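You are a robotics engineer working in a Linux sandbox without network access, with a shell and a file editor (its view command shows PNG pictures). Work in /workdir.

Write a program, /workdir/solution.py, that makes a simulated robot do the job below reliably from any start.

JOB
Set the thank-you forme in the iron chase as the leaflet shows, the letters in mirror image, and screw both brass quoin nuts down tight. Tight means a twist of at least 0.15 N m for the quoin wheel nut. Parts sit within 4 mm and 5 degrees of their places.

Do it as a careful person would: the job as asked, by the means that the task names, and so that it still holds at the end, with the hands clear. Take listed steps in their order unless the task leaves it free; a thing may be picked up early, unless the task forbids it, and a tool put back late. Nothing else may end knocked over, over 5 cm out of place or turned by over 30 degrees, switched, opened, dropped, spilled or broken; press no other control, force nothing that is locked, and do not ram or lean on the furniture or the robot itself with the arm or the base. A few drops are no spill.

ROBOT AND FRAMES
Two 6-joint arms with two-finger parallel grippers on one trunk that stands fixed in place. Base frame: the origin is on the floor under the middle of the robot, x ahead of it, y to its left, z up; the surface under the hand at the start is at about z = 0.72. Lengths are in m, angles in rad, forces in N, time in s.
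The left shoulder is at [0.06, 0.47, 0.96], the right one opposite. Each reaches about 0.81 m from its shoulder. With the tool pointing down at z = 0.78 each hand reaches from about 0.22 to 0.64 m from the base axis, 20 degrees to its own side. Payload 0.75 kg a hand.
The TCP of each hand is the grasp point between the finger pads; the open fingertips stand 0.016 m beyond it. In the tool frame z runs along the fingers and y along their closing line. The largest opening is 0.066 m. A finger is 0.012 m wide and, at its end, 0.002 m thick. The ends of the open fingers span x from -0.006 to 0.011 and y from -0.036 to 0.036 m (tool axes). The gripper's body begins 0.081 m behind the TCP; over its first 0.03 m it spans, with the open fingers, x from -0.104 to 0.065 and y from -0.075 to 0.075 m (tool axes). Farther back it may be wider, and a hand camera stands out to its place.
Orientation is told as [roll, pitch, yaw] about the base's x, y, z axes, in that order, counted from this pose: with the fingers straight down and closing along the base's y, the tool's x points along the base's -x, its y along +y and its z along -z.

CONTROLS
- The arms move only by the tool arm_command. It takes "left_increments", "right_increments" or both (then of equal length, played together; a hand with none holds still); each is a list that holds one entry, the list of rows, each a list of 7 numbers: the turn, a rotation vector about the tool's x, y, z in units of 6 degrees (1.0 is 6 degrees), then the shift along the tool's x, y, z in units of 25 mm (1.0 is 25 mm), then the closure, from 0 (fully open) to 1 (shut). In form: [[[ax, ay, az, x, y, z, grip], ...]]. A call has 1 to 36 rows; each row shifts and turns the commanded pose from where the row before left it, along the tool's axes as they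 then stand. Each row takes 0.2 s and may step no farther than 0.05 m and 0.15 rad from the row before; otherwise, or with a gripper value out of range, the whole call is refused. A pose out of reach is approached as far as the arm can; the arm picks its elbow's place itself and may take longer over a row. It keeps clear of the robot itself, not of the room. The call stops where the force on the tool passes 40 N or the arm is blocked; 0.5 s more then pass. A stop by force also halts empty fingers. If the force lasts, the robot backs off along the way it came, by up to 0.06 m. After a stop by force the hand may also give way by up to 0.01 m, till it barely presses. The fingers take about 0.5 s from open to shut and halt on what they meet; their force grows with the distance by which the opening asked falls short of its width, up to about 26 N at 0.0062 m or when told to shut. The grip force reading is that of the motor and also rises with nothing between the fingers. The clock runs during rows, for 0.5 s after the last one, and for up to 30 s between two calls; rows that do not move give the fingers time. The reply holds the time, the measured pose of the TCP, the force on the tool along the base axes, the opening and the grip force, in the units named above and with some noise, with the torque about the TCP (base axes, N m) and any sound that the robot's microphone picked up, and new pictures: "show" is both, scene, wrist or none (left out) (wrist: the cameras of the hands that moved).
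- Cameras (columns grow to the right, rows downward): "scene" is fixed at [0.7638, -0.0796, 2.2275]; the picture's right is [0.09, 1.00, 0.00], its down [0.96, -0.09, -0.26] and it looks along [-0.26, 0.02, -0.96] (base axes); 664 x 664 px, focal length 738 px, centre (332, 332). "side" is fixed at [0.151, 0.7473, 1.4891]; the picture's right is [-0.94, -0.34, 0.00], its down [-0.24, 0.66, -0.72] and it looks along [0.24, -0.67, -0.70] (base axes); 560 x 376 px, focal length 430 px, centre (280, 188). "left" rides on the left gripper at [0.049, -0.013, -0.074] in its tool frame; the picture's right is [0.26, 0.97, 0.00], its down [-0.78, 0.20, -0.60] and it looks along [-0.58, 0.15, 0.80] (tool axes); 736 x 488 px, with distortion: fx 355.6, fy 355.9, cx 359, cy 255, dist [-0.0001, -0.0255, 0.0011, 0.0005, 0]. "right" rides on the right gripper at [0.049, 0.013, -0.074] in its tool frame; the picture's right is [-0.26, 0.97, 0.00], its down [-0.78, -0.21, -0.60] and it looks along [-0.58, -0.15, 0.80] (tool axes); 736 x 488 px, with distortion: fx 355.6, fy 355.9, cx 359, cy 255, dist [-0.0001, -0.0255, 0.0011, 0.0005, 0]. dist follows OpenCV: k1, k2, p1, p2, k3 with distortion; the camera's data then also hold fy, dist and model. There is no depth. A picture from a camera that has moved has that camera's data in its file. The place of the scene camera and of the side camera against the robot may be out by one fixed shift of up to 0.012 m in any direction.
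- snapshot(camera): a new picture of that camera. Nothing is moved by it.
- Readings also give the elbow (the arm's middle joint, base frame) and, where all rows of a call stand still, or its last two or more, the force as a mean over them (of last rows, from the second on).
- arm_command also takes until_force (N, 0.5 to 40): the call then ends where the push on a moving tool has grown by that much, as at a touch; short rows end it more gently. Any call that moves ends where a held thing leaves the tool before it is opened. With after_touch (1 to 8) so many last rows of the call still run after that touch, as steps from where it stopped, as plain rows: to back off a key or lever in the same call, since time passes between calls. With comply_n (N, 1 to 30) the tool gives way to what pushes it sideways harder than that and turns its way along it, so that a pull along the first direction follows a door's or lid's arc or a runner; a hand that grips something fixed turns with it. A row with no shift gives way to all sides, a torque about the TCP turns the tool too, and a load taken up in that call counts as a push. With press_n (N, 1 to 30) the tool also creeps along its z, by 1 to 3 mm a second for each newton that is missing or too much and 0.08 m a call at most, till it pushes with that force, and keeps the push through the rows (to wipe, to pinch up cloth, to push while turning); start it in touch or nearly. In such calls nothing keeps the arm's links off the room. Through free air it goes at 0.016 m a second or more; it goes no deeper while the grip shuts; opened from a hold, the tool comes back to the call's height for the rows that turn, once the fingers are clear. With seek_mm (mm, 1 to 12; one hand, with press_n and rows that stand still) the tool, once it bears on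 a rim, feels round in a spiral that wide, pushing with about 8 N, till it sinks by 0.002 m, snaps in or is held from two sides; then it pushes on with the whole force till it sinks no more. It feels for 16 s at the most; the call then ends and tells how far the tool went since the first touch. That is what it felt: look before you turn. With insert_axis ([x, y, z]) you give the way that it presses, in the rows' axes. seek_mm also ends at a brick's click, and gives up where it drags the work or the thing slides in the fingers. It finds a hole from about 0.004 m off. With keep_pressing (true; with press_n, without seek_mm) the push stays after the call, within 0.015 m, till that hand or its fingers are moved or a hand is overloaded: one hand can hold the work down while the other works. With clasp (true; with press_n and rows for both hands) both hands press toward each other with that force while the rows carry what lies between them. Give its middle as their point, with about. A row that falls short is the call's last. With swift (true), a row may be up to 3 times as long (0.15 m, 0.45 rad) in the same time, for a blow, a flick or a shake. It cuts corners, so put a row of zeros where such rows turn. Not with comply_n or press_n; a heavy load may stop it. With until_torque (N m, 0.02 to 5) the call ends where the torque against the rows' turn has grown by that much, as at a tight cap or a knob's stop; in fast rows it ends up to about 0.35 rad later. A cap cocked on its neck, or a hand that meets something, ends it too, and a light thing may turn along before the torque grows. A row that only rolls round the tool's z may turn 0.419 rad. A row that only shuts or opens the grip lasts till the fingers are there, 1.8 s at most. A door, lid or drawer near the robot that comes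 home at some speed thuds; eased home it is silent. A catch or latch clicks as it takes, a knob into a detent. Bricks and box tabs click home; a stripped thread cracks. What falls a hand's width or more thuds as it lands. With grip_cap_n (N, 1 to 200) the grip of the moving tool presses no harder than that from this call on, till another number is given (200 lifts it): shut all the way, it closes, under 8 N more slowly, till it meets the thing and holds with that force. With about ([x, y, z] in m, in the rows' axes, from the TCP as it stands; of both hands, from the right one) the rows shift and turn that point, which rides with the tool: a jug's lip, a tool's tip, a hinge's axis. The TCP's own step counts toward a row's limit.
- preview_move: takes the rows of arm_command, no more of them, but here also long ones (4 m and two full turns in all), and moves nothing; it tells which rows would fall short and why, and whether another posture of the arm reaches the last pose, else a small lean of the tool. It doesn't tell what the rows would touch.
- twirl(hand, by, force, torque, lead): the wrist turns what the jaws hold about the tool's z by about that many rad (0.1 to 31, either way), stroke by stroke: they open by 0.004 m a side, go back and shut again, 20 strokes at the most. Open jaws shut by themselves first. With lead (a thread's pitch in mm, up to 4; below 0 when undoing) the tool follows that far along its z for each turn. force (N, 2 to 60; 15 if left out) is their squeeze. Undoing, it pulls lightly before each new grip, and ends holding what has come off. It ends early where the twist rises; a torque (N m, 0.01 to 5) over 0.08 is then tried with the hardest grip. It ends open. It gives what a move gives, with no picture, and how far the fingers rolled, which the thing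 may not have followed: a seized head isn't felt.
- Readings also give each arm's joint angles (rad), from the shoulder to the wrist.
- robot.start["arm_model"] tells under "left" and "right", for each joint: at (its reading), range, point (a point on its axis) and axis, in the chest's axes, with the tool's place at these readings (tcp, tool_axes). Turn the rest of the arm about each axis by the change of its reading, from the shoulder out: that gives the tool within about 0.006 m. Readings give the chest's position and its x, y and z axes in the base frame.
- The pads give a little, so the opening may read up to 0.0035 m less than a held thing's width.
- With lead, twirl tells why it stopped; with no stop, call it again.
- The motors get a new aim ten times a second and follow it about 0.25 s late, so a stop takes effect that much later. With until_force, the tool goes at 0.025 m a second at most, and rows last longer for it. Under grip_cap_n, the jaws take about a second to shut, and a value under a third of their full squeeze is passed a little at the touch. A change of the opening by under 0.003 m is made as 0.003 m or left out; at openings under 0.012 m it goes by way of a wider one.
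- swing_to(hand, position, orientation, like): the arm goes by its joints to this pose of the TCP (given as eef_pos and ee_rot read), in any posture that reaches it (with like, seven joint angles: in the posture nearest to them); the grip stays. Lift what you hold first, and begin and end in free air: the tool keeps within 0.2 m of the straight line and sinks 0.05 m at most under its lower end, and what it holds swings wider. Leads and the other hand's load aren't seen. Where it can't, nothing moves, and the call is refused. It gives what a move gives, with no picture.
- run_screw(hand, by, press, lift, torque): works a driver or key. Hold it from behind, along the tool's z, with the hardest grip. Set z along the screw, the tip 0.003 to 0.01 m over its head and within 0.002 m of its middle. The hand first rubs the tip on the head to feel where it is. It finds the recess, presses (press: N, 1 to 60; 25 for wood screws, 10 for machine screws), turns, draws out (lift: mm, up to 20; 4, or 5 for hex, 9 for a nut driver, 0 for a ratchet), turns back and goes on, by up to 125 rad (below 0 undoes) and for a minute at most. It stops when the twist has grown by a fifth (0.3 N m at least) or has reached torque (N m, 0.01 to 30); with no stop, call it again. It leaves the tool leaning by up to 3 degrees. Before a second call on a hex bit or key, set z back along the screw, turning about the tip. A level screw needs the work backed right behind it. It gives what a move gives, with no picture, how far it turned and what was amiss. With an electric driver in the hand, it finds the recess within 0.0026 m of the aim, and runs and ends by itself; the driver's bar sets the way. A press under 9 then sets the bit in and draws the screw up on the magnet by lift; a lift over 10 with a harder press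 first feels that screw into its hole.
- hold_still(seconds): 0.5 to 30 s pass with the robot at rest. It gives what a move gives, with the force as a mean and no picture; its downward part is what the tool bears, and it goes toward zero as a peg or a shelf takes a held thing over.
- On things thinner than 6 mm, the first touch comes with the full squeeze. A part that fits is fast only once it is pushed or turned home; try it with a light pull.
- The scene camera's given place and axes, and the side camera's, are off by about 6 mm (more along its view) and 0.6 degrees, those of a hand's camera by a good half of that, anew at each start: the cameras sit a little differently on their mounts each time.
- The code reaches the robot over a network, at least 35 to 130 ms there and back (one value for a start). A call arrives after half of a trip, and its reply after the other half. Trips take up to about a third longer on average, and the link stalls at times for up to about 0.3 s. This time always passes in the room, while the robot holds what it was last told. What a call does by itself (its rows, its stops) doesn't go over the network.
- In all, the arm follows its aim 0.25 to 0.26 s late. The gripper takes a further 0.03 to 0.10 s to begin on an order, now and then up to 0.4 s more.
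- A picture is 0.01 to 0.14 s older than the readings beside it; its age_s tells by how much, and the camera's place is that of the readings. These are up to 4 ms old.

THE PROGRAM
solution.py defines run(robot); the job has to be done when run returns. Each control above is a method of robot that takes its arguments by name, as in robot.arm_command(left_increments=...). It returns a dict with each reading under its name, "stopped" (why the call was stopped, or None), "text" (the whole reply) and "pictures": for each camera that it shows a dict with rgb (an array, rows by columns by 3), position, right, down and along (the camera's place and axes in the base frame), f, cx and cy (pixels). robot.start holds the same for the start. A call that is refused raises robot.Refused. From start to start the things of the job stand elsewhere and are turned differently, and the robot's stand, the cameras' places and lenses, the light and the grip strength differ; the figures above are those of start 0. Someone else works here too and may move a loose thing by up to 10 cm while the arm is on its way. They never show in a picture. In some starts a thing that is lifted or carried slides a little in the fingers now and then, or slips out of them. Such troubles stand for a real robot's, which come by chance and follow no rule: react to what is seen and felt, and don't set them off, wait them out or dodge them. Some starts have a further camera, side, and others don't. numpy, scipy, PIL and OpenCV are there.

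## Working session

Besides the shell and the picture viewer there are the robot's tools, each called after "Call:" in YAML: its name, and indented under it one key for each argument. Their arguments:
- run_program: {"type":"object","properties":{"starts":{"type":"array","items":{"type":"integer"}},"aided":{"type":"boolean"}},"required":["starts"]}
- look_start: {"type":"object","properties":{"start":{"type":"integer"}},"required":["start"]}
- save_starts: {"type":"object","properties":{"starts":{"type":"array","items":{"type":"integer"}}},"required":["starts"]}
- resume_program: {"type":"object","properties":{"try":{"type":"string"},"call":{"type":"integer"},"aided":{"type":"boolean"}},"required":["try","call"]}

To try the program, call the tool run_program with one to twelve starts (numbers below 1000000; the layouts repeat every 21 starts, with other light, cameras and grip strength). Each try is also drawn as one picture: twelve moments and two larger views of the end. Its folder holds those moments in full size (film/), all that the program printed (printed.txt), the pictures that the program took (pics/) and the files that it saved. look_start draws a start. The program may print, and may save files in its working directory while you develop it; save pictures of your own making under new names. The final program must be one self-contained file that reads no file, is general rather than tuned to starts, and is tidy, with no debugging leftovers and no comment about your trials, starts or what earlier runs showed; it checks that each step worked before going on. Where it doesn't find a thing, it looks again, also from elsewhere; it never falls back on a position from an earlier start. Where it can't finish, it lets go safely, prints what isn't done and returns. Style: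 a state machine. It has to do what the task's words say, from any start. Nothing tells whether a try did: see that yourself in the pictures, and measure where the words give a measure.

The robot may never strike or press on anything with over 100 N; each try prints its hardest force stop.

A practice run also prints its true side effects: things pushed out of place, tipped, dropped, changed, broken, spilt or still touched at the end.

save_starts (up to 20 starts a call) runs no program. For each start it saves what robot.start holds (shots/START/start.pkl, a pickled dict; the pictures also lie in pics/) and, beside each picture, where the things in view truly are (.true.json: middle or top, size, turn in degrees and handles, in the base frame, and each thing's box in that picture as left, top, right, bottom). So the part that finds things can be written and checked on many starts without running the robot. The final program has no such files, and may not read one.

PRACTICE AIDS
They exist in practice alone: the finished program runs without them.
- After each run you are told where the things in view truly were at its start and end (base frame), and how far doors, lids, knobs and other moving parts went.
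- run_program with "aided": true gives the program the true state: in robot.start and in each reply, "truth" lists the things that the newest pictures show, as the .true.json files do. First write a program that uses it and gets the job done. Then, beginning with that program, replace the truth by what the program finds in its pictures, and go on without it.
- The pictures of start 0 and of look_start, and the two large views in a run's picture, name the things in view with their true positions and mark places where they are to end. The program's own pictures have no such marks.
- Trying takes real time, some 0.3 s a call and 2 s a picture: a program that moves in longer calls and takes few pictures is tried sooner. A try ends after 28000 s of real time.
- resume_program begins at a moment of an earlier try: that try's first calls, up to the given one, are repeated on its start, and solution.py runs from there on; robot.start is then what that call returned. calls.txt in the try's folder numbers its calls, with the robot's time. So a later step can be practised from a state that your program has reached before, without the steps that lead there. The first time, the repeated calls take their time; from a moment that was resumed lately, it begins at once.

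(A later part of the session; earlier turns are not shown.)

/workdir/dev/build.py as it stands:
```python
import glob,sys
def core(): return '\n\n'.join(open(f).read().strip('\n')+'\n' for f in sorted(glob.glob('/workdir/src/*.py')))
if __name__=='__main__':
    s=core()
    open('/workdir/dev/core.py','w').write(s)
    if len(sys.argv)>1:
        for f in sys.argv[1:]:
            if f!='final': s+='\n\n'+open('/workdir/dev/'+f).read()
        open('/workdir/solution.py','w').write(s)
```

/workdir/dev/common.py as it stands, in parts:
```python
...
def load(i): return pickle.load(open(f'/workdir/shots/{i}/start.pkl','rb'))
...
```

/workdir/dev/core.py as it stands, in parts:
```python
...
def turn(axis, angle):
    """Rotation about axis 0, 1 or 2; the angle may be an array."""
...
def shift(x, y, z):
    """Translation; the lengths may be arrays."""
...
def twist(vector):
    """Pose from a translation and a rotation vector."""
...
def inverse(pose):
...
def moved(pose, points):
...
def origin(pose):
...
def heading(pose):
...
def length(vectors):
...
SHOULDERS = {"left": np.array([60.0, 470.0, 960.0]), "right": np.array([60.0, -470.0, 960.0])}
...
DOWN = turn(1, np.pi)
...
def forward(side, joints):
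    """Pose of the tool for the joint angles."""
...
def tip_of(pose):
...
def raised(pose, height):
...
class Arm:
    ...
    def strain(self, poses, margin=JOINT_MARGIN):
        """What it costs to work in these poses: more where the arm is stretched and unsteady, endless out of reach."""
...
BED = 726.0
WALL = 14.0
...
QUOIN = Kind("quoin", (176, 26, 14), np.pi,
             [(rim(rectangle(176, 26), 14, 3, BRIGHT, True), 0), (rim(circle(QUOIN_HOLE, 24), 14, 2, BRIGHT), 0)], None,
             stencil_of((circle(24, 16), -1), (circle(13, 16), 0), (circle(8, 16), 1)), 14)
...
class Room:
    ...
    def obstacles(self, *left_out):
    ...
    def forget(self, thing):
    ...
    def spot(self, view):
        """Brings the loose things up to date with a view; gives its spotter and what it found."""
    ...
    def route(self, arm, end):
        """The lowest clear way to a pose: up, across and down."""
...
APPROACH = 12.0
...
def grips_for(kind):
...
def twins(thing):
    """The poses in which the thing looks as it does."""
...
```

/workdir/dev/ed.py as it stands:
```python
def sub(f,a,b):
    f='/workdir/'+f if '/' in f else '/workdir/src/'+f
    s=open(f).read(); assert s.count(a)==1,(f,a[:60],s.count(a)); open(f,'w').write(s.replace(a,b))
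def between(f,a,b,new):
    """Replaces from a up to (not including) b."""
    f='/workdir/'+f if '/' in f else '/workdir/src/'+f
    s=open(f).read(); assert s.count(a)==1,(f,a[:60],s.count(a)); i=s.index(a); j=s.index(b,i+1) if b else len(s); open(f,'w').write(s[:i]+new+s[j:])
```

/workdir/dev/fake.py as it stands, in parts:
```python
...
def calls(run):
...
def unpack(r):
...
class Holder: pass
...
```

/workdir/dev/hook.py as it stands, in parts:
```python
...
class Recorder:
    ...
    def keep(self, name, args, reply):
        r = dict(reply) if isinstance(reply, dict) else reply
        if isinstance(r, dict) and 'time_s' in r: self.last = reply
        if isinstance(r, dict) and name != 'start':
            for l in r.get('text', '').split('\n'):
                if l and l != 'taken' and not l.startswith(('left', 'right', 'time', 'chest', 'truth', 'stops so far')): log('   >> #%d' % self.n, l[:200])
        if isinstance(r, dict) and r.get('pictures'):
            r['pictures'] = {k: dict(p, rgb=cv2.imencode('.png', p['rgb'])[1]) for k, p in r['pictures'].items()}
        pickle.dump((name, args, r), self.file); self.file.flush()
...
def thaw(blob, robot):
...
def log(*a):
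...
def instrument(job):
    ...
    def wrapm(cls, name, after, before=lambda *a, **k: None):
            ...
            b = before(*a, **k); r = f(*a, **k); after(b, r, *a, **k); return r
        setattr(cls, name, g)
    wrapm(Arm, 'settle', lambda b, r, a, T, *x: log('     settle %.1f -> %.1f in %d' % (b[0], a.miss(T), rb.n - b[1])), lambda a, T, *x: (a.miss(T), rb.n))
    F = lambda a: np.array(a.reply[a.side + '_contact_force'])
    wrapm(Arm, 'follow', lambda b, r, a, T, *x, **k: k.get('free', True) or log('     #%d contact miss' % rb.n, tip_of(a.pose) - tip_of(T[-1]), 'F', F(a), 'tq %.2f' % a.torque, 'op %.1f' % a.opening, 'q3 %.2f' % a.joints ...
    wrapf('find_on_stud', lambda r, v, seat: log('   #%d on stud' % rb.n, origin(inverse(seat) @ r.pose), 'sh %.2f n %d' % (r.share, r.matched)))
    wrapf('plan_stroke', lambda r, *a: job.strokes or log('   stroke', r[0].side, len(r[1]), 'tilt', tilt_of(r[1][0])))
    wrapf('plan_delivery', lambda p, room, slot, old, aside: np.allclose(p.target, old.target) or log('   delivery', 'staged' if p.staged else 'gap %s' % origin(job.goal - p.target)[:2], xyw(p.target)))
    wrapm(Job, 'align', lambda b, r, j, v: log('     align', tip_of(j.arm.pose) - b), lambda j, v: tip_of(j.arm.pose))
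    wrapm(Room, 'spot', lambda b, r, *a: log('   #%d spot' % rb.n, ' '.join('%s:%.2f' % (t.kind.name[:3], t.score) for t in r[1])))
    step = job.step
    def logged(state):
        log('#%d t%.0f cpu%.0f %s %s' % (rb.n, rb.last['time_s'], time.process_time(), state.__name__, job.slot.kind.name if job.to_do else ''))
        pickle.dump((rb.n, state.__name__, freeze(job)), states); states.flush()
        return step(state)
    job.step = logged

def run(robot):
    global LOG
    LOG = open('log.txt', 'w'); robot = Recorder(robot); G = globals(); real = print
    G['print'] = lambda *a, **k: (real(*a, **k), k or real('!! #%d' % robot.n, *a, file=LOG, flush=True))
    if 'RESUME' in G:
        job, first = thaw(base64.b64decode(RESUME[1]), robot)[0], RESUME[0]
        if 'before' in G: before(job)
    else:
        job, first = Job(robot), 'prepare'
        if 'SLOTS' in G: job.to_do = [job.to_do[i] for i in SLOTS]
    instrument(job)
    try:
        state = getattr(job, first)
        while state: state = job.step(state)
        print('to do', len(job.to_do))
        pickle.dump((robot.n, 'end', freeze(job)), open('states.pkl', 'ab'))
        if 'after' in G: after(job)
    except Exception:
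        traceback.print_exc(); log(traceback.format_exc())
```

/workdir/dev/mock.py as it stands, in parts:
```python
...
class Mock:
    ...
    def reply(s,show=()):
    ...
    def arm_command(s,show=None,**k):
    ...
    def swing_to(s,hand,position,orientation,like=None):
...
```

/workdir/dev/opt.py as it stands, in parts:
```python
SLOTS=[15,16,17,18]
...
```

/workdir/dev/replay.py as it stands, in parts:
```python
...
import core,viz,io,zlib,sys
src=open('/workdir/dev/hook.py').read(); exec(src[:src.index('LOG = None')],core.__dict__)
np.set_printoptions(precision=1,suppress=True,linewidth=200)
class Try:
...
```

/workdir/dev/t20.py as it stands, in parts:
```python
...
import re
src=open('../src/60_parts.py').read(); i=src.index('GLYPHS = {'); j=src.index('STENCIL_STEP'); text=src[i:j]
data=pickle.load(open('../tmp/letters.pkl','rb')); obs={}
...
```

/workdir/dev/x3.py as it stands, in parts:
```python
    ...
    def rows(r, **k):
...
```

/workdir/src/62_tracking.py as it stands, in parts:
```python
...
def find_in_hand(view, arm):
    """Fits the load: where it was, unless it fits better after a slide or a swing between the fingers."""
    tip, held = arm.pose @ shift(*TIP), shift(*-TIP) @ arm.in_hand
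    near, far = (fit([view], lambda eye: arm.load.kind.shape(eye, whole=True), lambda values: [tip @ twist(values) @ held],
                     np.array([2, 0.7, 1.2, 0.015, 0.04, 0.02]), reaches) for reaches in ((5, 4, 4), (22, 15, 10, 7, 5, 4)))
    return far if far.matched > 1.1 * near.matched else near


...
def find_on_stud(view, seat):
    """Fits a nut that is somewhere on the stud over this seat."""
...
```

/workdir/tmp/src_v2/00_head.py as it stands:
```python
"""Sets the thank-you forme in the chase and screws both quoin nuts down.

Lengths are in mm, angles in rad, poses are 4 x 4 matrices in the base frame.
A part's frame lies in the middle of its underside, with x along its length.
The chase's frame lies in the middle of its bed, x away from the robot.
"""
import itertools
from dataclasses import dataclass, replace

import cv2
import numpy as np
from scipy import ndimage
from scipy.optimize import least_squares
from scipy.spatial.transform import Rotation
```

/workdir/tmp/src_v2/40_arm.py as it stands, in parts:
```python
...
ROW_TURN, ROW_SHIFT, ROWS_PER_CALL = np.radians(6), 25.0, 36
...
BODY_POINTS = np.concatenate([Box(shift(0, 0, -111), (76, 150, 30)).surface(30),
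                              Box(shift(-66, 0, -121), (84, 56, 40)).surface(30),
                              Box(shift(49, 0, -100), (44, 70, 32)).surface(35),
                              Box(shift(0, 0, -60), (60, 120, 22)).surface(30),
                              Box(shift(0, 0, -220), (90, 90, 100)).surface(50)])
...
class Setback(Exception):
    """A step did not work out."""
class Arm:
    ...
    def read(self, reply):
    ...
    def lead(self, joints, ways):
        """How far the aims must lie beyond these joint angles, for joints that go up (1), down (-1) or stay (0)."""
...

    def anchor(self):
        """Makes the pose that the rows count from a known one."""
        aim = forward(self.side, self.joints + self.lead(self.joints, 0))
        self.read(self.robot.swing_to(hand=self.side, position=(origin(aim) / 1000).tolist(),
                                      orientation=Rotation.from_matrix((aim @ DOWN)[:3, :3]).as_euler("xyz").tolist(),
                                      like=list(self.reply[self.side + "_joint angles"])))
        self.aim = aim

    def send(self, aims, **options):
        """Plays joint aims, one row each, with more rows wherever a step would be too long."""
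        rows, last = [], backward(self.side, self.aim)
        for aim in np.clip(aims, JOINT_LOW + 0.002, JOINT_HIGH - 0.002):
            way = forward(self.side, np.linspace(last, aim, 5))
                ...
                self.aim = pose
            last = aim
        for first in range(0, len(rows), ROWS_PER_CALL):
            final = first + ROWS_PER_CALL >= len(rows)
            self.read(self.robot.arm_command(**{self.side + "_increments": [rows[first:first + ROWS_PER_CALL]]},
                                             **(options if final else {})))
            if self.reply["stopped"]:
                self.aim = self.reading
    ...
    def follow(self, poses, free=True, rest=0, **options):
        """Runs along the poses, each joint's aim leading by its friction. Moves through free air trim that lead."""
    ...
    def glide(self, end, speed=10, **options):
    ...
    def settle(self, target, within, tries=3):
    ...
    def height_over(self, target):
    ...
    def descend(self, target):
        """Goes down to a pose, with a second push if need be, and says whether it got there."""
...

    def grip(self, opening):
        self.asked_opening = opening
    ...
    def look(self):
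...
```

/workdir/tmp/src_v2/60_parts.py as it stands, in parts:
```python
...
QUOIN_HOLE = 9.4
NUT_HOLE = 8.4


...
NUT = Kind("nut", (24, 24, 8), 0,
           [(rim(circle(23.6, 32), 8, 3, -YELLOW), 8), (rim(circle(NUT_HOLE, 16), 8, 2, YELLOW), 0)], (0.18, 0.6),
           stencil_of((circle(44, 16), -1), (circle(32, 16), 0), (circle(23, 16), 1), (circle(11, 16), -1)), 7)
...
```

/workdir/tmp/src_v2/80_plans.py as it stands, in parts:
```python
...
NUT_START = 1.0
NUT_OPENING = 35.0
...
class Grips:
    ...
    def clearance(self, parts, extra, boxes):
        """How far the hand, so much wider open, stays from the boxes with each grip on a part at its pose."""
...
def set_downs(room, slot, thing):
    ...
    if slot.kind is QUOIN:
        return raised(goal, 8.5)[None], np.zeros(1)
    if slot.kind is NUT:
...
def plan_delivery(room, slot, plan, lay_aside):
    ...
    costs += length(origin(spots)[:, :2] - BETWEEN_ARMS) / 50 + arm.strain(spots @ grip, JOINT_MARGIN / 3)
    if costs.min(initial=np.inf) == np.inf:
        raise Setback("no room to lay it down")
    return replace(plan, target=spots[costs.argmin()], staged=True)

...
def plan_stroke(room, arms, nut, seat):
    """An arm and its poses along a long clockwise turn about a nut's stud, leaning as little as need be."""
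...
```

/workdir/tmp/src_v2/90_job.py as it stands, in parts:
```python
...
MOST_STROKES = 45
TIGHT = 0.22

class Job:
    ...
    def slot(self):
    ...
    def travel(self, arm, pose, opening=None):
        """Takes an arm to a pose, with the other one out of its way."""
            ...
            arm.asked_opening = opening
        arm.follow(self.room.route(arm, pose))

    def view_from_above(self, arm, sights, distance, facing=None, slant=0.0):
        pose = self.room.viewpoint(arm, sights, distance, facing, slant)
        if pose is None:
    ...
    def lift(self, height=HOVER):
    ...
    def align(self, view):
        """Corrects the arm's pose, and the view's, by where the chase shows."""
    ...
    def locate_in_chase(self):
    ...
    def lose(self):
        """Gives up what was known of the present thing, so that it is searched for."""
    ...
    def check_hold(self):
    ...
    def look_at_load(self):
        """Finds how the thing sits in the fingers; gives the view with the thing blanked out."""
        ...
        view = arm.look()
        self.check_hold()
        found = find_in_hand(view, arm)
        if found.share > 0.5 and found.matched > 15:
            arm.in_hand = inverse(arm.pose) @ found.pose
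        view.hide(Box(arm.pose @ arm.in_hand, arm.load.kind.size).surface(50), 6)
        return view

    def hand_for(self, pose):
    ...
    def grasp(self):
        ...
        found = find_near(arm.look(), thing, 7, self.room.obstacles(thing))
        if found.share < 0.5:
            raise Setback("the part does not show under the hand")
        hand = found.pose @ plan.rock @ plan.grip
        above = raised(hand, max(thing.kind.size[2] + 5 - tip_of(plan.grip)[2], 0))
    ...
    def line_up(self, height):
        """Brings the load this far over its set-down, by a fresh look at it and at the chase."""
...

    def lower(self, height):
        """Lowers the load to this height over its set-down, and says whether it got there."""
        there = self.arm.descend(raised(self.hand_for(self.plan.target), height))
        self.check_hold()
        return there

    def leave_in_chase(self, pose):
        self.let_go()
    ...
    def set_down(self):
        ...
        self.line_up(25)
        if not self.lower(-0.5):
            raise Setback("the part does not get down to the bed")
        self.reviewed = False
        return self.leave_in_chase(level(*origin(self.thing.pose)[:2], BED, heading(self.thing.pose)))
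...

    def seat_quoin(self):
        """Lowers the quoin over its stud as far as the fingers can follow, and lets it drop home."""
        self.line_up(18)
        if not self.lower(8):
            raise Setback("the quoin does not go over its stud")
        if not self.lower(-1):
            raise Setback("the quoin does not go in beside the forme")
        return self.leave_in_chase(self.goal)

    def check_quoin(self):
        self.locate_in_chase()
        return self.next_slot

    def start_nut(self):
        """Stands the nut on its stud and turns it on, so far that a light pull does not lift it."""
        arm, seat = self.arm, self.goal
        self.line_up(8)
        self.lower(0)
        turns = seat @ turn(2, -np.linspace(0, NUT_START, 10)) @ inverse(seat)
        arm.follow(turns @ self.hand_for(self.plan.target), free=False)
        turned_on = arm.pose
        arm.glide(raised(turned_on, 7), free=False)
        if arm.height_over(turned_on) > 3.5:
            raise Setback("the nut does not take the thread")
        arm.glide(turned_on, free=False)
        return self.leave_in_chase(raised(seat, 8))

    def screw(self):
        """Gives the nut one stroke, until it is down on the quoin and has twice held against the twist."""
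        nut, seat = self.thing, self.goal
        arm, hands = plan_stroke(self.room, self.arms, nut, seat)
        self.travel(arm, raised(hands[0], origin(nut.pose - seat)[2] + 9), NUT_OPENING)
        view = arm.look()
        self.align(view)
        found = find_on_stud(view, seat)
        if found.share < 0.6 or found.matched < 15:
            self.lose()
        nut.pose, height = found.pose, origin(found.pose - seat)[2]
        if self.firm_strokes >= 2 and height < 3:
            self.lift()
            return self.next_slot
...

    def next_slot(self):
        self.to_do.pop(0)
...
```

```bash
cd /workdir/dev; cat > e50.py <<'E'
from ed import *
A='40_arm.py'; J='90_job.py'; P='80_plans.py'
between(A,'    def anchor(self):','    def send(','''    def anchor(self):
        """Makes the pose that the rows count from a known one."""
        aim = forward(self.side, self.joints + self.lead(self.joints, 0))
        with suppress(self.robot.Refused):
            self.read(self.robot.swing_to(hand=self.side, position=(origin(aim) / 1000).tolist(),
                                          orientation=Rotation.from_matrix((aim @ DOWN)[:3, :3]).as_euler("xyz").tolist(),
                                          like=list(self.reply[self.side + "_joint angles"])))
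            self.aim = aim

''')
sub('00_head.py','import itertools\n','import itertools\nfrom contextlib import suppress\n')
sub(A,'''            final = first + ROWS_PER_CALL >= len(rows)
            self.read(self.robot.arm_command(**{self.side + "_increments": [rows[first:first + ROWS_PER_CALL]]},
                                             **(options if final else {})))
''','''            self.read(self.robot.arm_command(**{self.side + "_increments": [rows[first:first + ROWS_PER_CALL]]}, **options))
''')
sub(A,'''    def grip(self, opening):''','''    def peck(self, target, rise, landed, tries=5):
        """Comes down onto a pose, rising in between, until the fingertips' miss passes as landed."""
        aim = target
        for attempt in range(tries):
            if attempt:
                self.glide(raised(aim, rise), 5)
                self.settle(raised(aim, rise), 1.5, 2)
            self.glide(aim, 4, free=False)
            miss = tip_of(self.pose) - tip_of(target)
            if landed(miss):
                return True
            aim = shift(*-0.5 * miss[:2], 0) @ aim
        return False

    def wring(self, poses, torque, piece):
        """Turns along the poses, a piece at a time, and says whether so much twist stopped it. Slipping fingers give up."""
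        for first in range(1, len(poses), piece):
            try:
                self.follow(poses[first:first + piece], free=False, until_torque=torque)
            except Setback as stop:
                if "torque" not in str(stop) and "twist" not in str(stop):
                    raise
                return True
            if length(tip_of(self.pose) - tip_of(poses[first:first + piece][-1])) > 4:
                break
        return False

    def grip(self, opening):''')
sub(J,'''        arm.follow(self.room.route(arm, pose))

''','''        arm.follow(self.room.route(arm, pose))
        arm.anchor()

''')
sub(J,'TIGHT = 0.22','TIGHT = 0.18')
sub(J,'''        if found.share < 0.5:
            raise Setback("the part does not show under the hand")
''','''        if min(found.share - 0.15, found.least_share) < max(0.55 - 0.05 * self.slot.setbacks, 0.35):
            raise Setback("the part does not show under the hand")
''')
sub(J,'''        self.check_hold()
        self.room.forget(thing)
        self.lift()
''','''        self.check_hold()
        if find_in_hand(arm.look(), arm).share < 0.45:
            self.lose()
        self.room.forget(thing)
        self.lift()
''')
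between(J,'    def seat_quoin(self):','    def next_slot(','''    def seat_quoin(self):
        """Lowers the quoin over its stud."""
        self.line_up(22)
        if not self.arm.peck(raised(self.hand_for(self.plan.target), 8), 14, lambda miss: miss[2] < 3.5, 4):
            raise Setback("the quoin does not go over its stud")
        return self.sink_quoin

    def sink_quoin(self):
        """Lowers the quoin in beside the forme as far as the fingers can follow, and lets it drop home."""
        arm = self.arm
        for yaw in (0, 0, 0.007, -0.007, 0.014, -0.014):
            hand = self.hand_for(self.plan.target @ turn(2, yaw))
            arm.glide(raised(hand, 9), 5, free=False)
            arm.descend(raised(hand, -1))
            self.align(self.look_at_load())
            if moved(arm.pose @ arm.in_hand, QUOIN_ENDS)[:, 2].max() < BED + WALL - 1.5:
                return self.leave_in_chase(self.goal)
        raise Setback("the quoin does not go in beside the forme")

    def check_quoin(self):
        self.locate_in_chase()
        return self.next_slot

    def start_nut(self):
        """Stands the nut on its stud and turns it on, so far that a light pull does not lift it."""
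        arm, seat = self.arm, self.goal
        self.line_up(14)
        hand = self.hand_for(self.plan.target)
        if not arm.peck(hand, 14, lambda miss: length(miss[:2]) < 1.3 + 0.1 * self.refusals):
            raise Setback("the nut does not come down on its stud")
        arm.follow(seat @ turn(2, -np.linspace(0, NUT_START, 10)) @ inverse(seat) @ hand, free=False)
        turned_on = arm.pose
        arm.glide(raised(turned_on, 7), free=False)
        if arm.height_over(turned_on) > 3.5:
            raise Setback("the nut does not take the thread")
        arm.glide(turned_on, free=False)
        return self.leave_in_chase(raised(seat, 8))

    def nut_height(self):
        """How high the nut stands on its stud, or None if it takes a look from elsewhere to tell."""
        view = self.arm.look()
        self.align(view)
        found = find_on_stud(view, self.goal)
        if found.share < 0.6 or found.matched < 15:
            return None
        self.thing.pose = found.pose
        return origin(found.pose - self.goal)[2]

    def screw(self):
        """Gives the nut one stroke, until it is down on the quoin and has twice held against the twist."""
        nut, seat = self.thing, self.goal
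        arm, hands = plan_stroke(self.room, self.arms, nut, seat)
        above = raised(hands, origin(nut.pose - seat)[2] + 9)
        for index in (0, len(hands) // 2, -1):
            self.travel(arm, above[index], NUT_OPENING)
            height = self.nut_height()
            if height is not None:
                break
        else:
            self.lose()
        if self.firm_strokes >= 2 and height < 3:
            self.lift()
            return self.next_slot
        if self.strokes >= MOST_STROKES:
            raise Setback("the nut does not go down")
        self.strokes += 1
        if index:
            self.travel(arm, above[0])
        hands = raised(hands, max(0, height - 1))
        arm.descend(hands[0])
        arm.settle(hands[0], 2.5)
        if arm.miss(hands[0]) < 4:
            arm.grip(0)
            if abs(arm.opening - NUT.size[1]) < 3.5:
                firm = arm.wring(hands, TIGHT, len(hands) if height > 1.8 else 3)
                self.firm_strokes = self.firm_strokes + 1 if firm else 0
            arm.grip(NUT_OPENING)
            arm.anchor()
        return self.screw

''')
sub(J,'''    def lower(self, height):
        """Lowers the load to this height over its set-down, and says whether it got there."""
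        there = self.arm.descend(raised(self.hand_for(self.plan.target), height))
        self.check_hold()
        return there

''','')
sub(J,'''        if not self.lower(-0.5):
            raise Setback("the part does not get down to the bed")
''','''        if not self.arm.descend(raised(self.hand_for(self.plan.target), -0.5)):
            raise Setback("the part does not get down to the bed")
        self.check_hold()
''')
sub('60_parts.py','NUT_HOLE = 8.4\n','QUOIN_ENDS = np.array([[88.0, 0, 0], [-88.0, 0, 0]])\nNUT_HOLE = 8.4\n')
sub(P,'return raised(goal, 8.5)[None], np.zeros(1)','return raised(goal, np.array([8.5, 9.8, 11.0])), np.array([0, 1.5, 4.0])')
sub(P,'''    if costs.min(initial=np.inf) == np.inf:
        raise Setback("no room to lay it down")
''','''    costs[clearance(moved(spots @ grip, BODY_POINTS), room.obstacles(thing), 10) < 8] = np.inf
    if costs.min(initial=np.inf) == np.inf:
        raise Setback("no room to lay it down")
''')
sub('62_tracking.py','far.matched > 1.1 * near.matched','far.matched > 1.15 * near.matched')
sub('dev/hook.py',"not l.startswith(('left', 'right', 'time', 'chest', 'truth', 'stops so far'))","not l.startswith(('left_', 'right_', 'time', 'chest', 'truth', 'stops so far'))")
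E
python e50.py; python - <<'E'
import pickle
f=open('/workdir/runs/016_start0/calls.pkl','rb'); k=0
for i in range(12):
    n,a,r=pickle.load(f)
    if i in (1,3,11): print(n, r['text'][:1500] if 'truth' not in r['text'] else r['text'].split('truth')[0]); print('---')
E
```

```text
swing_to time_s: 0.9
left_eef_pos: [0.3474, 0.0544, 0.9861]
left_ee_rot: [0.015, 0.012, -0.005]
left_contact_force: [-3.8, 6.7, -3.7]
left_ft_torque: [-0.23, -0.08, 0.03]
left_grip_width: 0.066
left_gripper_force: 0.1
left_joint angles: [0.965, 0.559, 0.0, 1.004, 0.002, 1.6, 0.958]
left_elbow: [0.179, 0.298, 1.183]
right_eef_pos: [0.397, -0.2508, 1.0131]
right_ee_rot: [-0.009, 0.011, 0.001]
right_contact_force: [-0.2, 0.1, -0.3]
right_ft_torque: [0.03, -0.01, 0.03]
right_grip_width: 0.066
right_gripper_force: 0.0
right_joint angles: [0.578, 0.161, 0.0, 1.524, -0.002, 1.473, 0.576]
right_elbow: [0.149, -0.4119, 1.2471]
chest position: [0.0001, 0.0001, 0.96]
chest axes: [[1.0, 0.0, 0.0], [0.0, 1.0, 0.0], [0.0, 0.0, 1.0]]
---
swing_to time_s: 6.2
left_eef_pos: [0.3424, 0.5162, 0.946]
left_ee_rot: [-0.004, -0.004, 0.169]
left_contact_force: [6.8, 0.9, 1.8]
left_ft_torque: [-0.13, 0.21, 0.03]
left_grip_width: 0.066
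left_gripper_force: 0.1
left_joint angles: [-0.164, -0.161, 0.0, 2.143, 0.003, 1.157, 0.003]
left_elbow: [0.0709, 0.4718, 1.266]
right_eef_pos: [0.3969, -0.2505, 1.0132]
right_ee_rot: [-0.009, 0.011, 0.001]
right_contact_force: [0.9, 1.0, -1.9]
right_ft_torque: [-0.04, -0.02, -0.01]
right_grip_width: 0.066
right_gripper_force: 0.0
right_joint angles: [0.578, 0.161, 0.0, 1.524, 0.0, 1.473, 0.576]
right_elbow: [0.149, -0.4119, 1.2471]
chest position: [0.0001, 0.0001, 0.96]
chest axes: [[1.0, 0.0, 0.0], [0.0, 1.0, 0.0], [0.0, 0.0, 1.0]]
---
arm_command time_s: 31.2
left_eef_pos: [0.4752, 0.0345, 0.8207]
left_ee_rot: [0.004, 0.592, 1.361]
left_contact_force: [-0.3, 0.4, 3.5]
left_mean force: [0.84, -0.3, 2.81]
left_ft_torque: [0.13, 0.15, -0.18]
left_grip_width: 0.066
left_gripper_force: 0.0
left_joint angles: [0.639, 0.89, 0.0, 1.077, 0.646, 1.009, 1.691]
left_elbow: [0.2771, 0.308, 1.102]
right_eef_pos: [0.3421, -0.5172, 0.9452]
right_ee_rot: [0.003, -0.003, -0.171]
right_contact_force: [3.6, -0.1, -0.5]
right_mean force: [2.51, -0.51, -0.5]
right_ft_torque: [-0.01, 0.06, 0.04]
right_grip_width: 0.066
right_gripper_force: 0.1
right_joint angles: [-0.168, -0.161, 0.0, 2.147, 0.003, 1.154, 0.0]
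right_elbow: [0.071, -0.472, 1.266]
left joints allow a turn about the tool's z of: [4.712, -1.222]
chest position: [0.0001, 0.0001, 0.96]
chest axes: [[1.0, 0.0, 0.0], [0.0, 1.0, 0.0], [0.0, 0.0, 1.0]]
---
```

```bash
cd /workdir/dev; grep -h '^!!' ../runs/01*/log.txt | sed -e 's/#[0-9]*//' -e 's/[0-9.]\+/N/g' | sort | uniq -c | sort -rn | cut -c1-260 | head -20
python - <<'E'
from ed import *
sub('dev/hook.py',"('left_', 'right_', 'time',","('left_', 'right_', 'left joints', 'right joints', 'time',")
sub('dev/hook.py',"        if 'SLOTS' in G: job.to_do = [job.to_do[i] for i in SLOTS]\n","        if 'choose_slots' in G: job.to_do = choose_slots(job)\n")
sub('dev/hook.py',"    wrapm(Job, 'align',","    wrapm(Arm, 'wring', lambda b, r, a, *x: log('     wring', r, 'tq %.2f' % a.torque, 'J6 turned %.2f' % (a.joints[5] - b)), lambda a, *x: a.joints[5])\n    wrapm(Job, 'align',")
import pickle
for s in range(20):
    st=pickle.load(open(f'/workdir/shots/{s}/start.pkl','rb')); print(s, st['left_eef_pos'], st['right_eef_pos'])
E
```

```text
      8 !!  to do N
      8 !!  screw: stopped in row N (left hand): the held thing left the tool; the commanded pose is now the measured one
      7 !!  screw: stopped in row N (right hand): the held thing left the tool; the commanded pose is now the measured one
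      4 !!  start_nut: the nut does not take the thread
      4 !!  seat_quoin: the quoin does not go over its stud
      4 !!  screw: stopped in row N (left hand): the force on the tool passed its limit at N N (the readings are from after the stop); the commanded pose is now the measured one
      4 !!  grasp: no way to take it
      3 !!  calibrate: the views of the chase do not agree
      2 !!  stage: something lies on the spot
      2 !!  screw: the nut does not go down
      2 !!  screw: stopped in row N (right hand): the force on the tool passed its limit at N N (the readings are from after the stop); the commanded pose is now the measured one
      1 !!  twirl nut [-N  N  N] yaw -N F [N N N] T [N, -N, -N] open N ['stopped: the force on the tool changed by as much as was asked; the commanded pose is now the measured one', 'fingers rolled: N', 'strokes: N']
      1 !!  twirl nut [-N  N   N] yaw -N F [-N -N  N ] T [N, -N, -N] open N ['fingers rolled: N', 'strokes: N', 'stopped: the jaws are shut, and hold nothing']
      1 !!  twirl nut [-N  N    N] yaw -N F [-N -N  N] T [-N, N, -N] open N ['fingers rolled: N', 'strokes: N', 'stopped: the grip shut on nothing']
      1 !!  twirl nut [-N   N  N] yaw -N F [ N  N -N] T [N, -N, N] open N ['stopped: the force on the tool changed by as much as was asked; the commanded pose is now the measured one', 'fingers rolled: N', 'strokes: N']
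      1 !!  start nut [-N  N  N] yaw N F [-N -N  N] T [-N, N, -N] open N ["right joints allow a turn about the tool's z of: [N, -N]"]
      1 !!  right N N
      1 !!  recover: the quoin is not where it was
      1 !!  own N rad nut [-N  N  N] yaw N F [ N  N -N ] T [N, -N, N] open N ["right joints allow a turn about the tool's z of: [N, -N]"]
      1 !!  grasp: the part does not show under the hand
0 [0.3479, 0.0536, 0.9857] [0.3968, -0.2507, 1.0131]
1 [0.2817, 0.062, 1.0514] [0.3915, -0.2457, 0.9909]
2 [0.3481, 0.0543, 0.9997] [0.3891, -0.2965, 0.9664]
3 [0.4818, 0.3565, 0.9604] [0.284, -0.0493, 1.0524]
4 [0.4013, 0.1109, 0.963] [0.3155, -0.1583, 1.0654]
5 [0.3897, 0.1479, 0.9605] [0.3664, -0.1991, 1.0225]
6 [0.3349, 0.1116, 1.0508] [0.3683, -0.1957, 1.0179]
7 [0.3373, 0.1006, 1.0194] [0.3985, -0.2159, 0.9883]
8 [0.3304, 0.1244, 1.0224] [0.3682, -0.1963, 1.018]
9 [0.3851, 0.159, 0.9764] [0.3367, -0.102, 1.0196]
10 [0.2857, 0.0393, 1.0494] [0.4378, -0.3218, 1.0459]
11 [0.3259, 0.1366, 1.022] [0.3336, -0.1131, 0.9973]
12 [0.356, 0.2182, 0.966] [0.4044, -0.0985, 0.9585]
13 [0.3171, 0.1558, 1.05] [0.333, -0.114, 0.9806]
14 [0.3161, 0.1585, 1.0595] [0.3178, -0.1537, 1.0385]
15 [0.38, 0.1709, 0.986] [0.3708, -0.1906, 1.0195]
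16 [0.4162, 0.2547, 1.0045] [0.278, -0.0754, 0.9581]
17 [0.2786, 0.0763, 1.0499] [0.3746, -0.182, 0.986]
18 [0.3199, 0.15, 1.0218] [0.3416, -0.0846, 0.9765]
19 [0.4122, 0.2305, 0.9743] [0.2796, -0.068, 0.9376]
```

```bash
cd /workdir/dev; grep -l 'no way to take' ../runs/01*/log.txt; python lg.py 016_start10 100 400 s | cut -c1-420 | head -30; python - <<'E'
from ed import *
sub('40_arm.py','''if "torque" not in str(stop) and "twist" not in str(stop):''','''if not any(word in str(stop) for word in ("torque", "twist", "asked")):''')
E
```

```text
../runs/016_start10/log.txt
[0.2 0.4 0.1] F [0.6 -0.1 2.2] tq -0.05 op 25.3 | [0.3 0. 0.1] F [-1.5 -2.3 2.3] tq -0.02 op 25.3 | 
#104 check_quoin quoin: near quoin moved [-0.7 -0.3 0.2 0. 0. 0.5] | 
#108 inspect quoin: 
#110 grasp quoin: !! #110 grasp: no way to take it | 
#110 recover quoin: 
#113 inspect quoin: 
#115 grasp quoin: !! #115 grasp: no way to take it | 
#115 recover quoin: 
#118 inspect quoin: 
#120 grasp quoin: !! #120 grasp: no way to take it | 
#120 recover quoin: 
#123 inspect quoin: 
#125 grasp quoin: !! #125 grasp: no way to take it | 
#125 recover quoin: 
#128 finish quoin: !! #129 to do 3 |
```

```bash
cd /workdir/dev; export OMP_NUM_THREADS=1 OPENBLAS_NUM_THREADS=1; python build.py; python lg.py 016_start10 0 104 s | cut -c1-420 | tail -12; cat > t41.py <<'E'
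from replay import *
from core import *
T=Try('016_start10'); j=T.job(111)
x=[x for x in T.states if x[0]==110 and x[1]=='grasp'][0]
r=Holder(); r.start=unpack(T.cs[0][2]); r.Refused=Exception; j=core.thaw(x[2],r)[0]
print('chase',origin(j.room.chase),np.degrees(heading(j.room.chase)))
for t in j.room.loose:
    if t.kind is QUOIN: print(origin(t.pose),np.degrees(heading(t.pose)),t.score, t is j.thing)
g=grips_for(QUOIN)
for a in j.arms:
    print(a.side,'dist',length((origin(j.thing.pose)-SHOULDERS[a.side])[:2]))
    for p in twins(j.thing):
        s=a.strain(p@g.poses); c=g.clearance(p,APPROACH,j.room.obstacles(j.thing)); print(np.isfinite(s).sum(),(c>0.5).sum(),(np.isfinite(s)&(c>.5)).sum())
job,v=T.view(109); import viz,cv2; cv2.imwrite('/workdir/tmp/a.png',viz.pic(v,1)[:,:,::-1])
E
python t41.py
```

```text
#0 prepare quoin: 
#5 calibrate quoin: 
#67 review quoin: 
#69 inspect quoin: 
#71 grasp quoin: plan right tilt 25 tip [1.9 0. 8.6] w 26 gap [0. 0.] 453.5 -110.7 734.5 90.0d | near quoin moved [3.2 6.2 0.1 -0. -0. 0.6] | [-0.2 -1. -0.8] F [-16. -3. 4.8] tq -0.01 op 37.9 | in hand [-0.8 1.5 0.8 0.3 3.6 1.] open 25.3 | !! #79 carry: stopped in row 9 (right hand): the held thing left the tool; the commanded p | 
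#79 recover quoin: !! #81 recover: the quoin is not where it was | 
#81 recover quoin: 
#84 inspect quoin: 
#86 grasp quoin: plan right tilt 0 tip [0. 0. 6.5] w 26 gap [0. 0.] 453.5 -110.7 734.5 90.0d | near quoin moved [-0.5 -0.2 -0.1 0. -0. -0.1] | [-0.1 0.9 -0.1] F [-8.1 1. 3.4] tq -0.04 op 37.9 | in hand [0.4 -0. 0.6 -0.2 0.4 0.1] open 25.3 | 
#96 seat_quoin quoin: in hand [-0.1 0. -0.1 0.4 0.1 -0.1] open 25.3 | [0.2 0.4 0.1] F [0.6 -0.1 2.2] tq -0.05 op 25.3 | [0.3 0. 0.1] F [-1.5 -2.3 2.3] tq -0.02 op 25.3 | 
#104 check_quoin quoin:
chase [ 528.6 -124.1  726. ] -0.03210349421819962
[ 722.3 -201.1  720. ] 18.28523164054683 0.8795643224435694 True
left dist 942.9016368652037
0 7 0
0 7 0
right dist 714.8562905184688
0 7 0
0 7 0Traceback (most recent call last):
  File "/workdir/dev/t41.py", line 14, in <module>
    job,v=T.view(109); import viz,cv2; cv2.imwrite('/workdir/tmp/a.png',viz.pic(v,1)[:,:,::-1])
          ~~~~~~^^^^^
  File "/workdir/dev/replay.py", line 18, in view
    job=job or s.job(n); rep=unpack(s.cs[n][2]); side=list(rep['pictures'])[0]; a=[x for x in job.arms if x.side==side][0]
                                                      ~~~~~~~~~~~~~~~~~~~~~^^^
IndexError: list index out of range
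```

```bash
cd /workdir/dev; cat > t42.py <<'E'
from replay import *
from core import *
import glob,os
for d in sorted(glob.glob('/workdir/runs/01[06]_start*')):
    run=os.path.basename(d)
    try: cs=calls(run)
    except Exception as e: continue
    last={}
    for i,(n,a,r) in enumerate(cs):
        if not isinstance(r,dict): continue
        for t in r.get('truth') or []:
            c=np.array(t['centre'])*1000; k=t['name']
            if k in last and length(c-last[k][0])>40 and abs(c[2]-last[k][0][2])<3 and min(length((c-np.array(r[h+'_eef_pos'])*1000)[:2]) for h in SHOULDERS)>25:
                rr=lambda c: int(min(length((c-s)[:2]) for s in SHOULDERS.values()))
                print(run,last[k][2],i,k[:22],last[k][0][:2],'r',rr(last[k][0]),'->',c[:2],'r',rr(c),'yaw %.0f->%.0f'%(last[k][1],t['yaw']))
            last[k]=c,t['yaw'],i
E
python t42.py | cut -c1-150 | head -40
```

```text
010_start0 0 0 wood heart ornament [538. 243.] r 529 -> [544. 322.] r 506 yaw -84->86
010_start0 0 0 wide furniture block [ 276. -180.] r 361 -> [ 631. -345.] r 584 yaw 84->-8
010_start0 0 0 narrow furniture block [ 388. -360.] r 345 -> [ 637. -455.] r 577 yaw 130->32
010_start0 0 1 wood heart ornament [544. 322.] r 506 -> [538. 243.] r 529 yaw 86->-84
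010_start0 1 1 wood heart ornament [538. 243.] r 529 -> [544. 322.] r 506 yaw -84->86
010_start0 0 1 wide furniture block [ 631. -345.] r 584 -> [ 276. -180.] r 361 yaw -8->84
010_start0 1 1 wide furniture block [ 276. -180.] r 361 -> [ 631. -345.] r 584 yaw 84->-8
010_start0 0 1 narrow furniture block [ 637. -455.] r 577 -> [ 388. -360.] r 345 yaw 32->130
010_start0 1 1 narrow furniture block [ 388. -360.] r 345 -> [ 637. -455.] r 577 yaw 130->32
010_start0 1 2 wood heart ornament [544. 322.] r 506 -> [538. 243.] r 529 yaw 86->-84
010_start0 2 2 wood heart ornament [538. 243.] r 529 -> [544. 322.] r 506 yaw -84->86
010_start0 1 2 wide furniture block [ 631. -345.] r 584 -> [ 276. -180.] r 361 yaw -8->84
010_start0 2 2 wide furniture block [ 276. -180.] r 361 -> [ 631. -345.] r 584 yaw 84->-8
010_start0 1 2 narrow furniture block [ 637. -455.] r 577 -> [ 388. -360.] r 345 yaw 32->130
010_start0 2 2 narrow furniture block [ 388. -360.] r 345 -> [ 637. -455.] r 577 yaw 130->32
010_start0 2 3 wood heart ornament [544. 322.] r 506 -> [538. 243.] r 529 yaw 86->-84
010_start0 3 3 wood heart ornament [538. 243.] r 529 -> [544. 322.] r 506 yaw -84->86
010_start0 2 3 wide furniture block [ 631. -345.] r 584 -> [ 276. -180.] r 361 yaw -8->84
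010_start0 3 3 wide furniture block [ 276. -180.] r 361 -> [ 631. -345.] r 584 yaw 84->-8
010_start0 2 3 narrow furniture block [ 637. -455.] r 577 -> [ 388. -360.] r 345 yaw 32->130
010_start0 3 3 narrow furniture block [ 388. -360.] r 345 -> [ 637. -455.] r 577 yaw 130->32
010_start0 3 4 wood heart ornament [544. 322.] r 506 -> [538. 243.] r 529 yaw 86->-84
010_start0 4 4 wood heart ornament [538. 243.] r 529 -> [544. 322.] r 506 yaw -84->86
010_start0 3 4 wide furniture block [ 631. -345.] r 584 -> [ 276. -180.] r 361 yaw -8->84
010_start0 4 4 wide furniture block [ 276. -180.] r 361 -> [ 631. -345.] r 584 yaw 84->-8
010_start0 3 4 narrow furniture block [ 637. -455.] r 577 -> [ 388. -360.] r 345 yaw 32->130
010_start0 4 4 narrow furniture block [ 388. -360.] r 345 -> [ 637. -455.] r 577 yaw 130->32Traceback (most recent call last):
  File "/workdir/dev/t42.py", line 13, in <module>
    if k in last and length(c-last[k][0])>40 and abs(c[2]-last[k][0][2])<3 and min(length((c-np.array(r[h+'_eef_pos'])*1000)[:2]) for h in SHOULDERS)>25:
                                                                               ~~~^^^^^^^^^^^^^^^^^^^^^^^^^^^^^^^^^^^^^^^^^^^^^^^^^^^^^^^^^^^^^^^^^^^
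  File "/workdir/dev/t42.py", line 13, in <genexpr>
    if k in last and length(c-last[k][0])>40 and abs(c[2]-last[k][0][2])<3 and min(length((c-np.array(r[h+'_eef_pos'])*1000)[:2]) for h in SHOULDERS)>25:
                                                                                                      ~^^^^^^^^^^^^^^
KeyError: 'left_eef_pos'
```

```bash
cd /workdir/dev; cat > t42.py <<'E'
from replay import *
from core import *
import glob,os
rr=lambda c: int(min(length((c-s)[:2]) for s in SHOULDERS.values()))
def moves(run):
    cs=calls(run); last=None; out=[]
    for i,(n,a,r) in enumerate(cs):
        if not isinstance(r,dict) or not r.get('truth') or 'left_eef_pos' not in r: continue
        now=[(t['name'],np.array(t['centre'])*1000,t['yaw']) for t in r['truth']]
        if last:
            gone=[t for t in last[1] if not any(u[0]==t[0] and length(u[1]-t[1])<30 for u in now)]
            new=[t for t in now if not any(u[0]==t[0] and length(u[1]-t[1])<30 for u in last[1])]
            for g in gone:
                for u in new:
                    if u[0]==g[0] and length(u[1]-g[1])<130 and abs(u[1][2]-g[1][2])<3 and u[1][2]<735 and min(length((u[1]-np.array(r[h+'_eef_pos'])*1000)[:2]) for h in SHOULDERS)>25:
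                        out.append('%s #%d-%d %s %s r%d -> %s r%d yaw %.0f->%.0f'%(run,last[0],i,g[0][:22],g[1][:2],rr(g[1]),u[1][:2],rr(u[1]),g[2],u[2]))
        last=i,now
    return out
if __name__=='__main__':
    for d in sorted(glob.glob('/workdir/runs/%s_start*'%sys.argv[1])):
        for l in moves(os.path.basename(d))[:3]: print(l)
E
python t42.py '01[06]' | cut -c1-150 | head -20; python - <<'E'
import json,glob,numpy as np
S=np.array([[60,470],[60,-470]]); out={}
for s in range(20):
    for t in json.load(open(glob.glob(f'/workdir/shots/{s}/pics/*scene*.true.json')[0])) if isinstance(json.load(open(glob.glob(f'/workdir/shots/{s}/pics/*scene*.true.json')[0])),list) else json.load(open(glob.glob(f'/workdir/shots/{s}/pics/*scene*.true.json')[0]))['things']:
        c=np.array(t.get('centre') or t.get('middle') or t.get('top'))*1000; out.setdefault(t['name'][:14],[]).append(np.linalg.norm(c[:2]-S,axis=1).min())
for k,v in out.items(): print(k,len(v),np.round(np.sort(v)[-4:]))
E
```

```text
wood letter o  20 [533. 534. 575. 653.]
wood letter t  20 [515. 525. 537. 581.]
wood heart orn 40 [581. 584. 585. 608.]
wood letter n  20 [489. 498. 499. 526.]
wood letter u  20 [513. 537. 582. 588.]
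wood letter k  20 [542. 557. 561. 610.]
wood letter a  20 [558. 567. 569. 580.]
wood letter h  20 [563. 576. 584. 696.]
wood letter y  20 [565. 591. 619. 637.]
wide furniture 40 [553. 585. 626. 630.]
narrow furnitu 40 [640. 664. 675. 699.]
reglet strip 20 [572. 655. 670. 682.]
quoin bar 20 [570. 611. 623. 687.]
```

```bash
cd /workdir/dev; cat > t43.py <<'E'
from replay import *
from core import *
rr=lambda c: int(min(length((c-s)[:2]) for s in SHOULDERS.values()))
for run in ['016_start%d'%s for s in (0,1,3,5,7,10,12,19)]:
    cs=calls(run); prev=None; out=[]
    for i,(n,a,r) in enumerate(cs[:170]):
        if not isinstance(r,dict): continue
        for t in r.get('truth') or []:
            if 'quoin' in t['name']:
                c=np.array(t['centre'])*1000
                if c[2]<729 and (prev is None or length(c-prev)>8): out.append('#%d %s r%d y%.0f'%(i,c[:2],rr(c),t['yaw'])); prev=c
    print(run,' | '.join(out))
E
python t43.py
```

```text
016_start0 #0 [ 503. -351.] r458 y-90
016_start1 #0 [ 506. -323.] r469 y-94
016_start3 #0 [597. -42.] r686 y-167 | #123 [364. -62.] r508 y179 | #138 [283. -81.] r448 y45
016_start5 #0 [ 466. -262.] r456 y-121 | #95 [ 343. -200.] r391 y-45
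016_start7 #0 [ 475. -330.] r437 y-87 | #139 [266.  36.] r480 y-69
016_start10 #0 [ 630. -472.] r570 y34
016_start12 #0 [ 383. -470.] r323 y-17
016_start19 #0 [ 343. -385.] r295 y-116 | #92 [283.  -1.] r519 y135
```

```bash
cd /workdir/dev; cat > t41.py <<'E'
from replay import *
from core import *
T=Try('016_start10')
rr=lambda c: int(min(length((c-s)[:2]) for s in SHOULDERS.values()))
for n,name,b in T.states:
    if name in('inspect','grasp') and n<112:
        r=Holder(); r.start=unpack(T.cs[0][2]); r.Refused=Exception; j=core.thaw(b,r)[0]
        print(n,name,[(origin(t.pose)[:2].round(),rr(origin(t.pose)),round(np.degrees(heading(t.pose)))) for t in j.room.loose if t.kind is QUOIN])
n=[i for i in range(72,77) if T.cs[i][2].get('pictures')][0]
job,v=T.view(n); sp,found=job.room.spot(v); print(n,[(t.kind.name,origin(t.pose)[:2].round(),rr(origin(t.pose))) for t in found])
E
python t41.py
```

```text
69 inspect [(array([ 706., -332.]), 660, 16), (array([ 629., -471.]), 569, 35)]
71 grasp [(array([ 706., -331.]), 660, 16), (array([ 629., -469.]), 569, 35)]
84 inspect [(array([ 629., -469.]), 569, 35)]
86 grasp [(array([ 630., -469.]), 570, 34)]
108 inspect [(array([ 724., -202.]), 716, 18)]
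110 grasp [(array([ 722., -201.]), 714, 18)]
73 []
```

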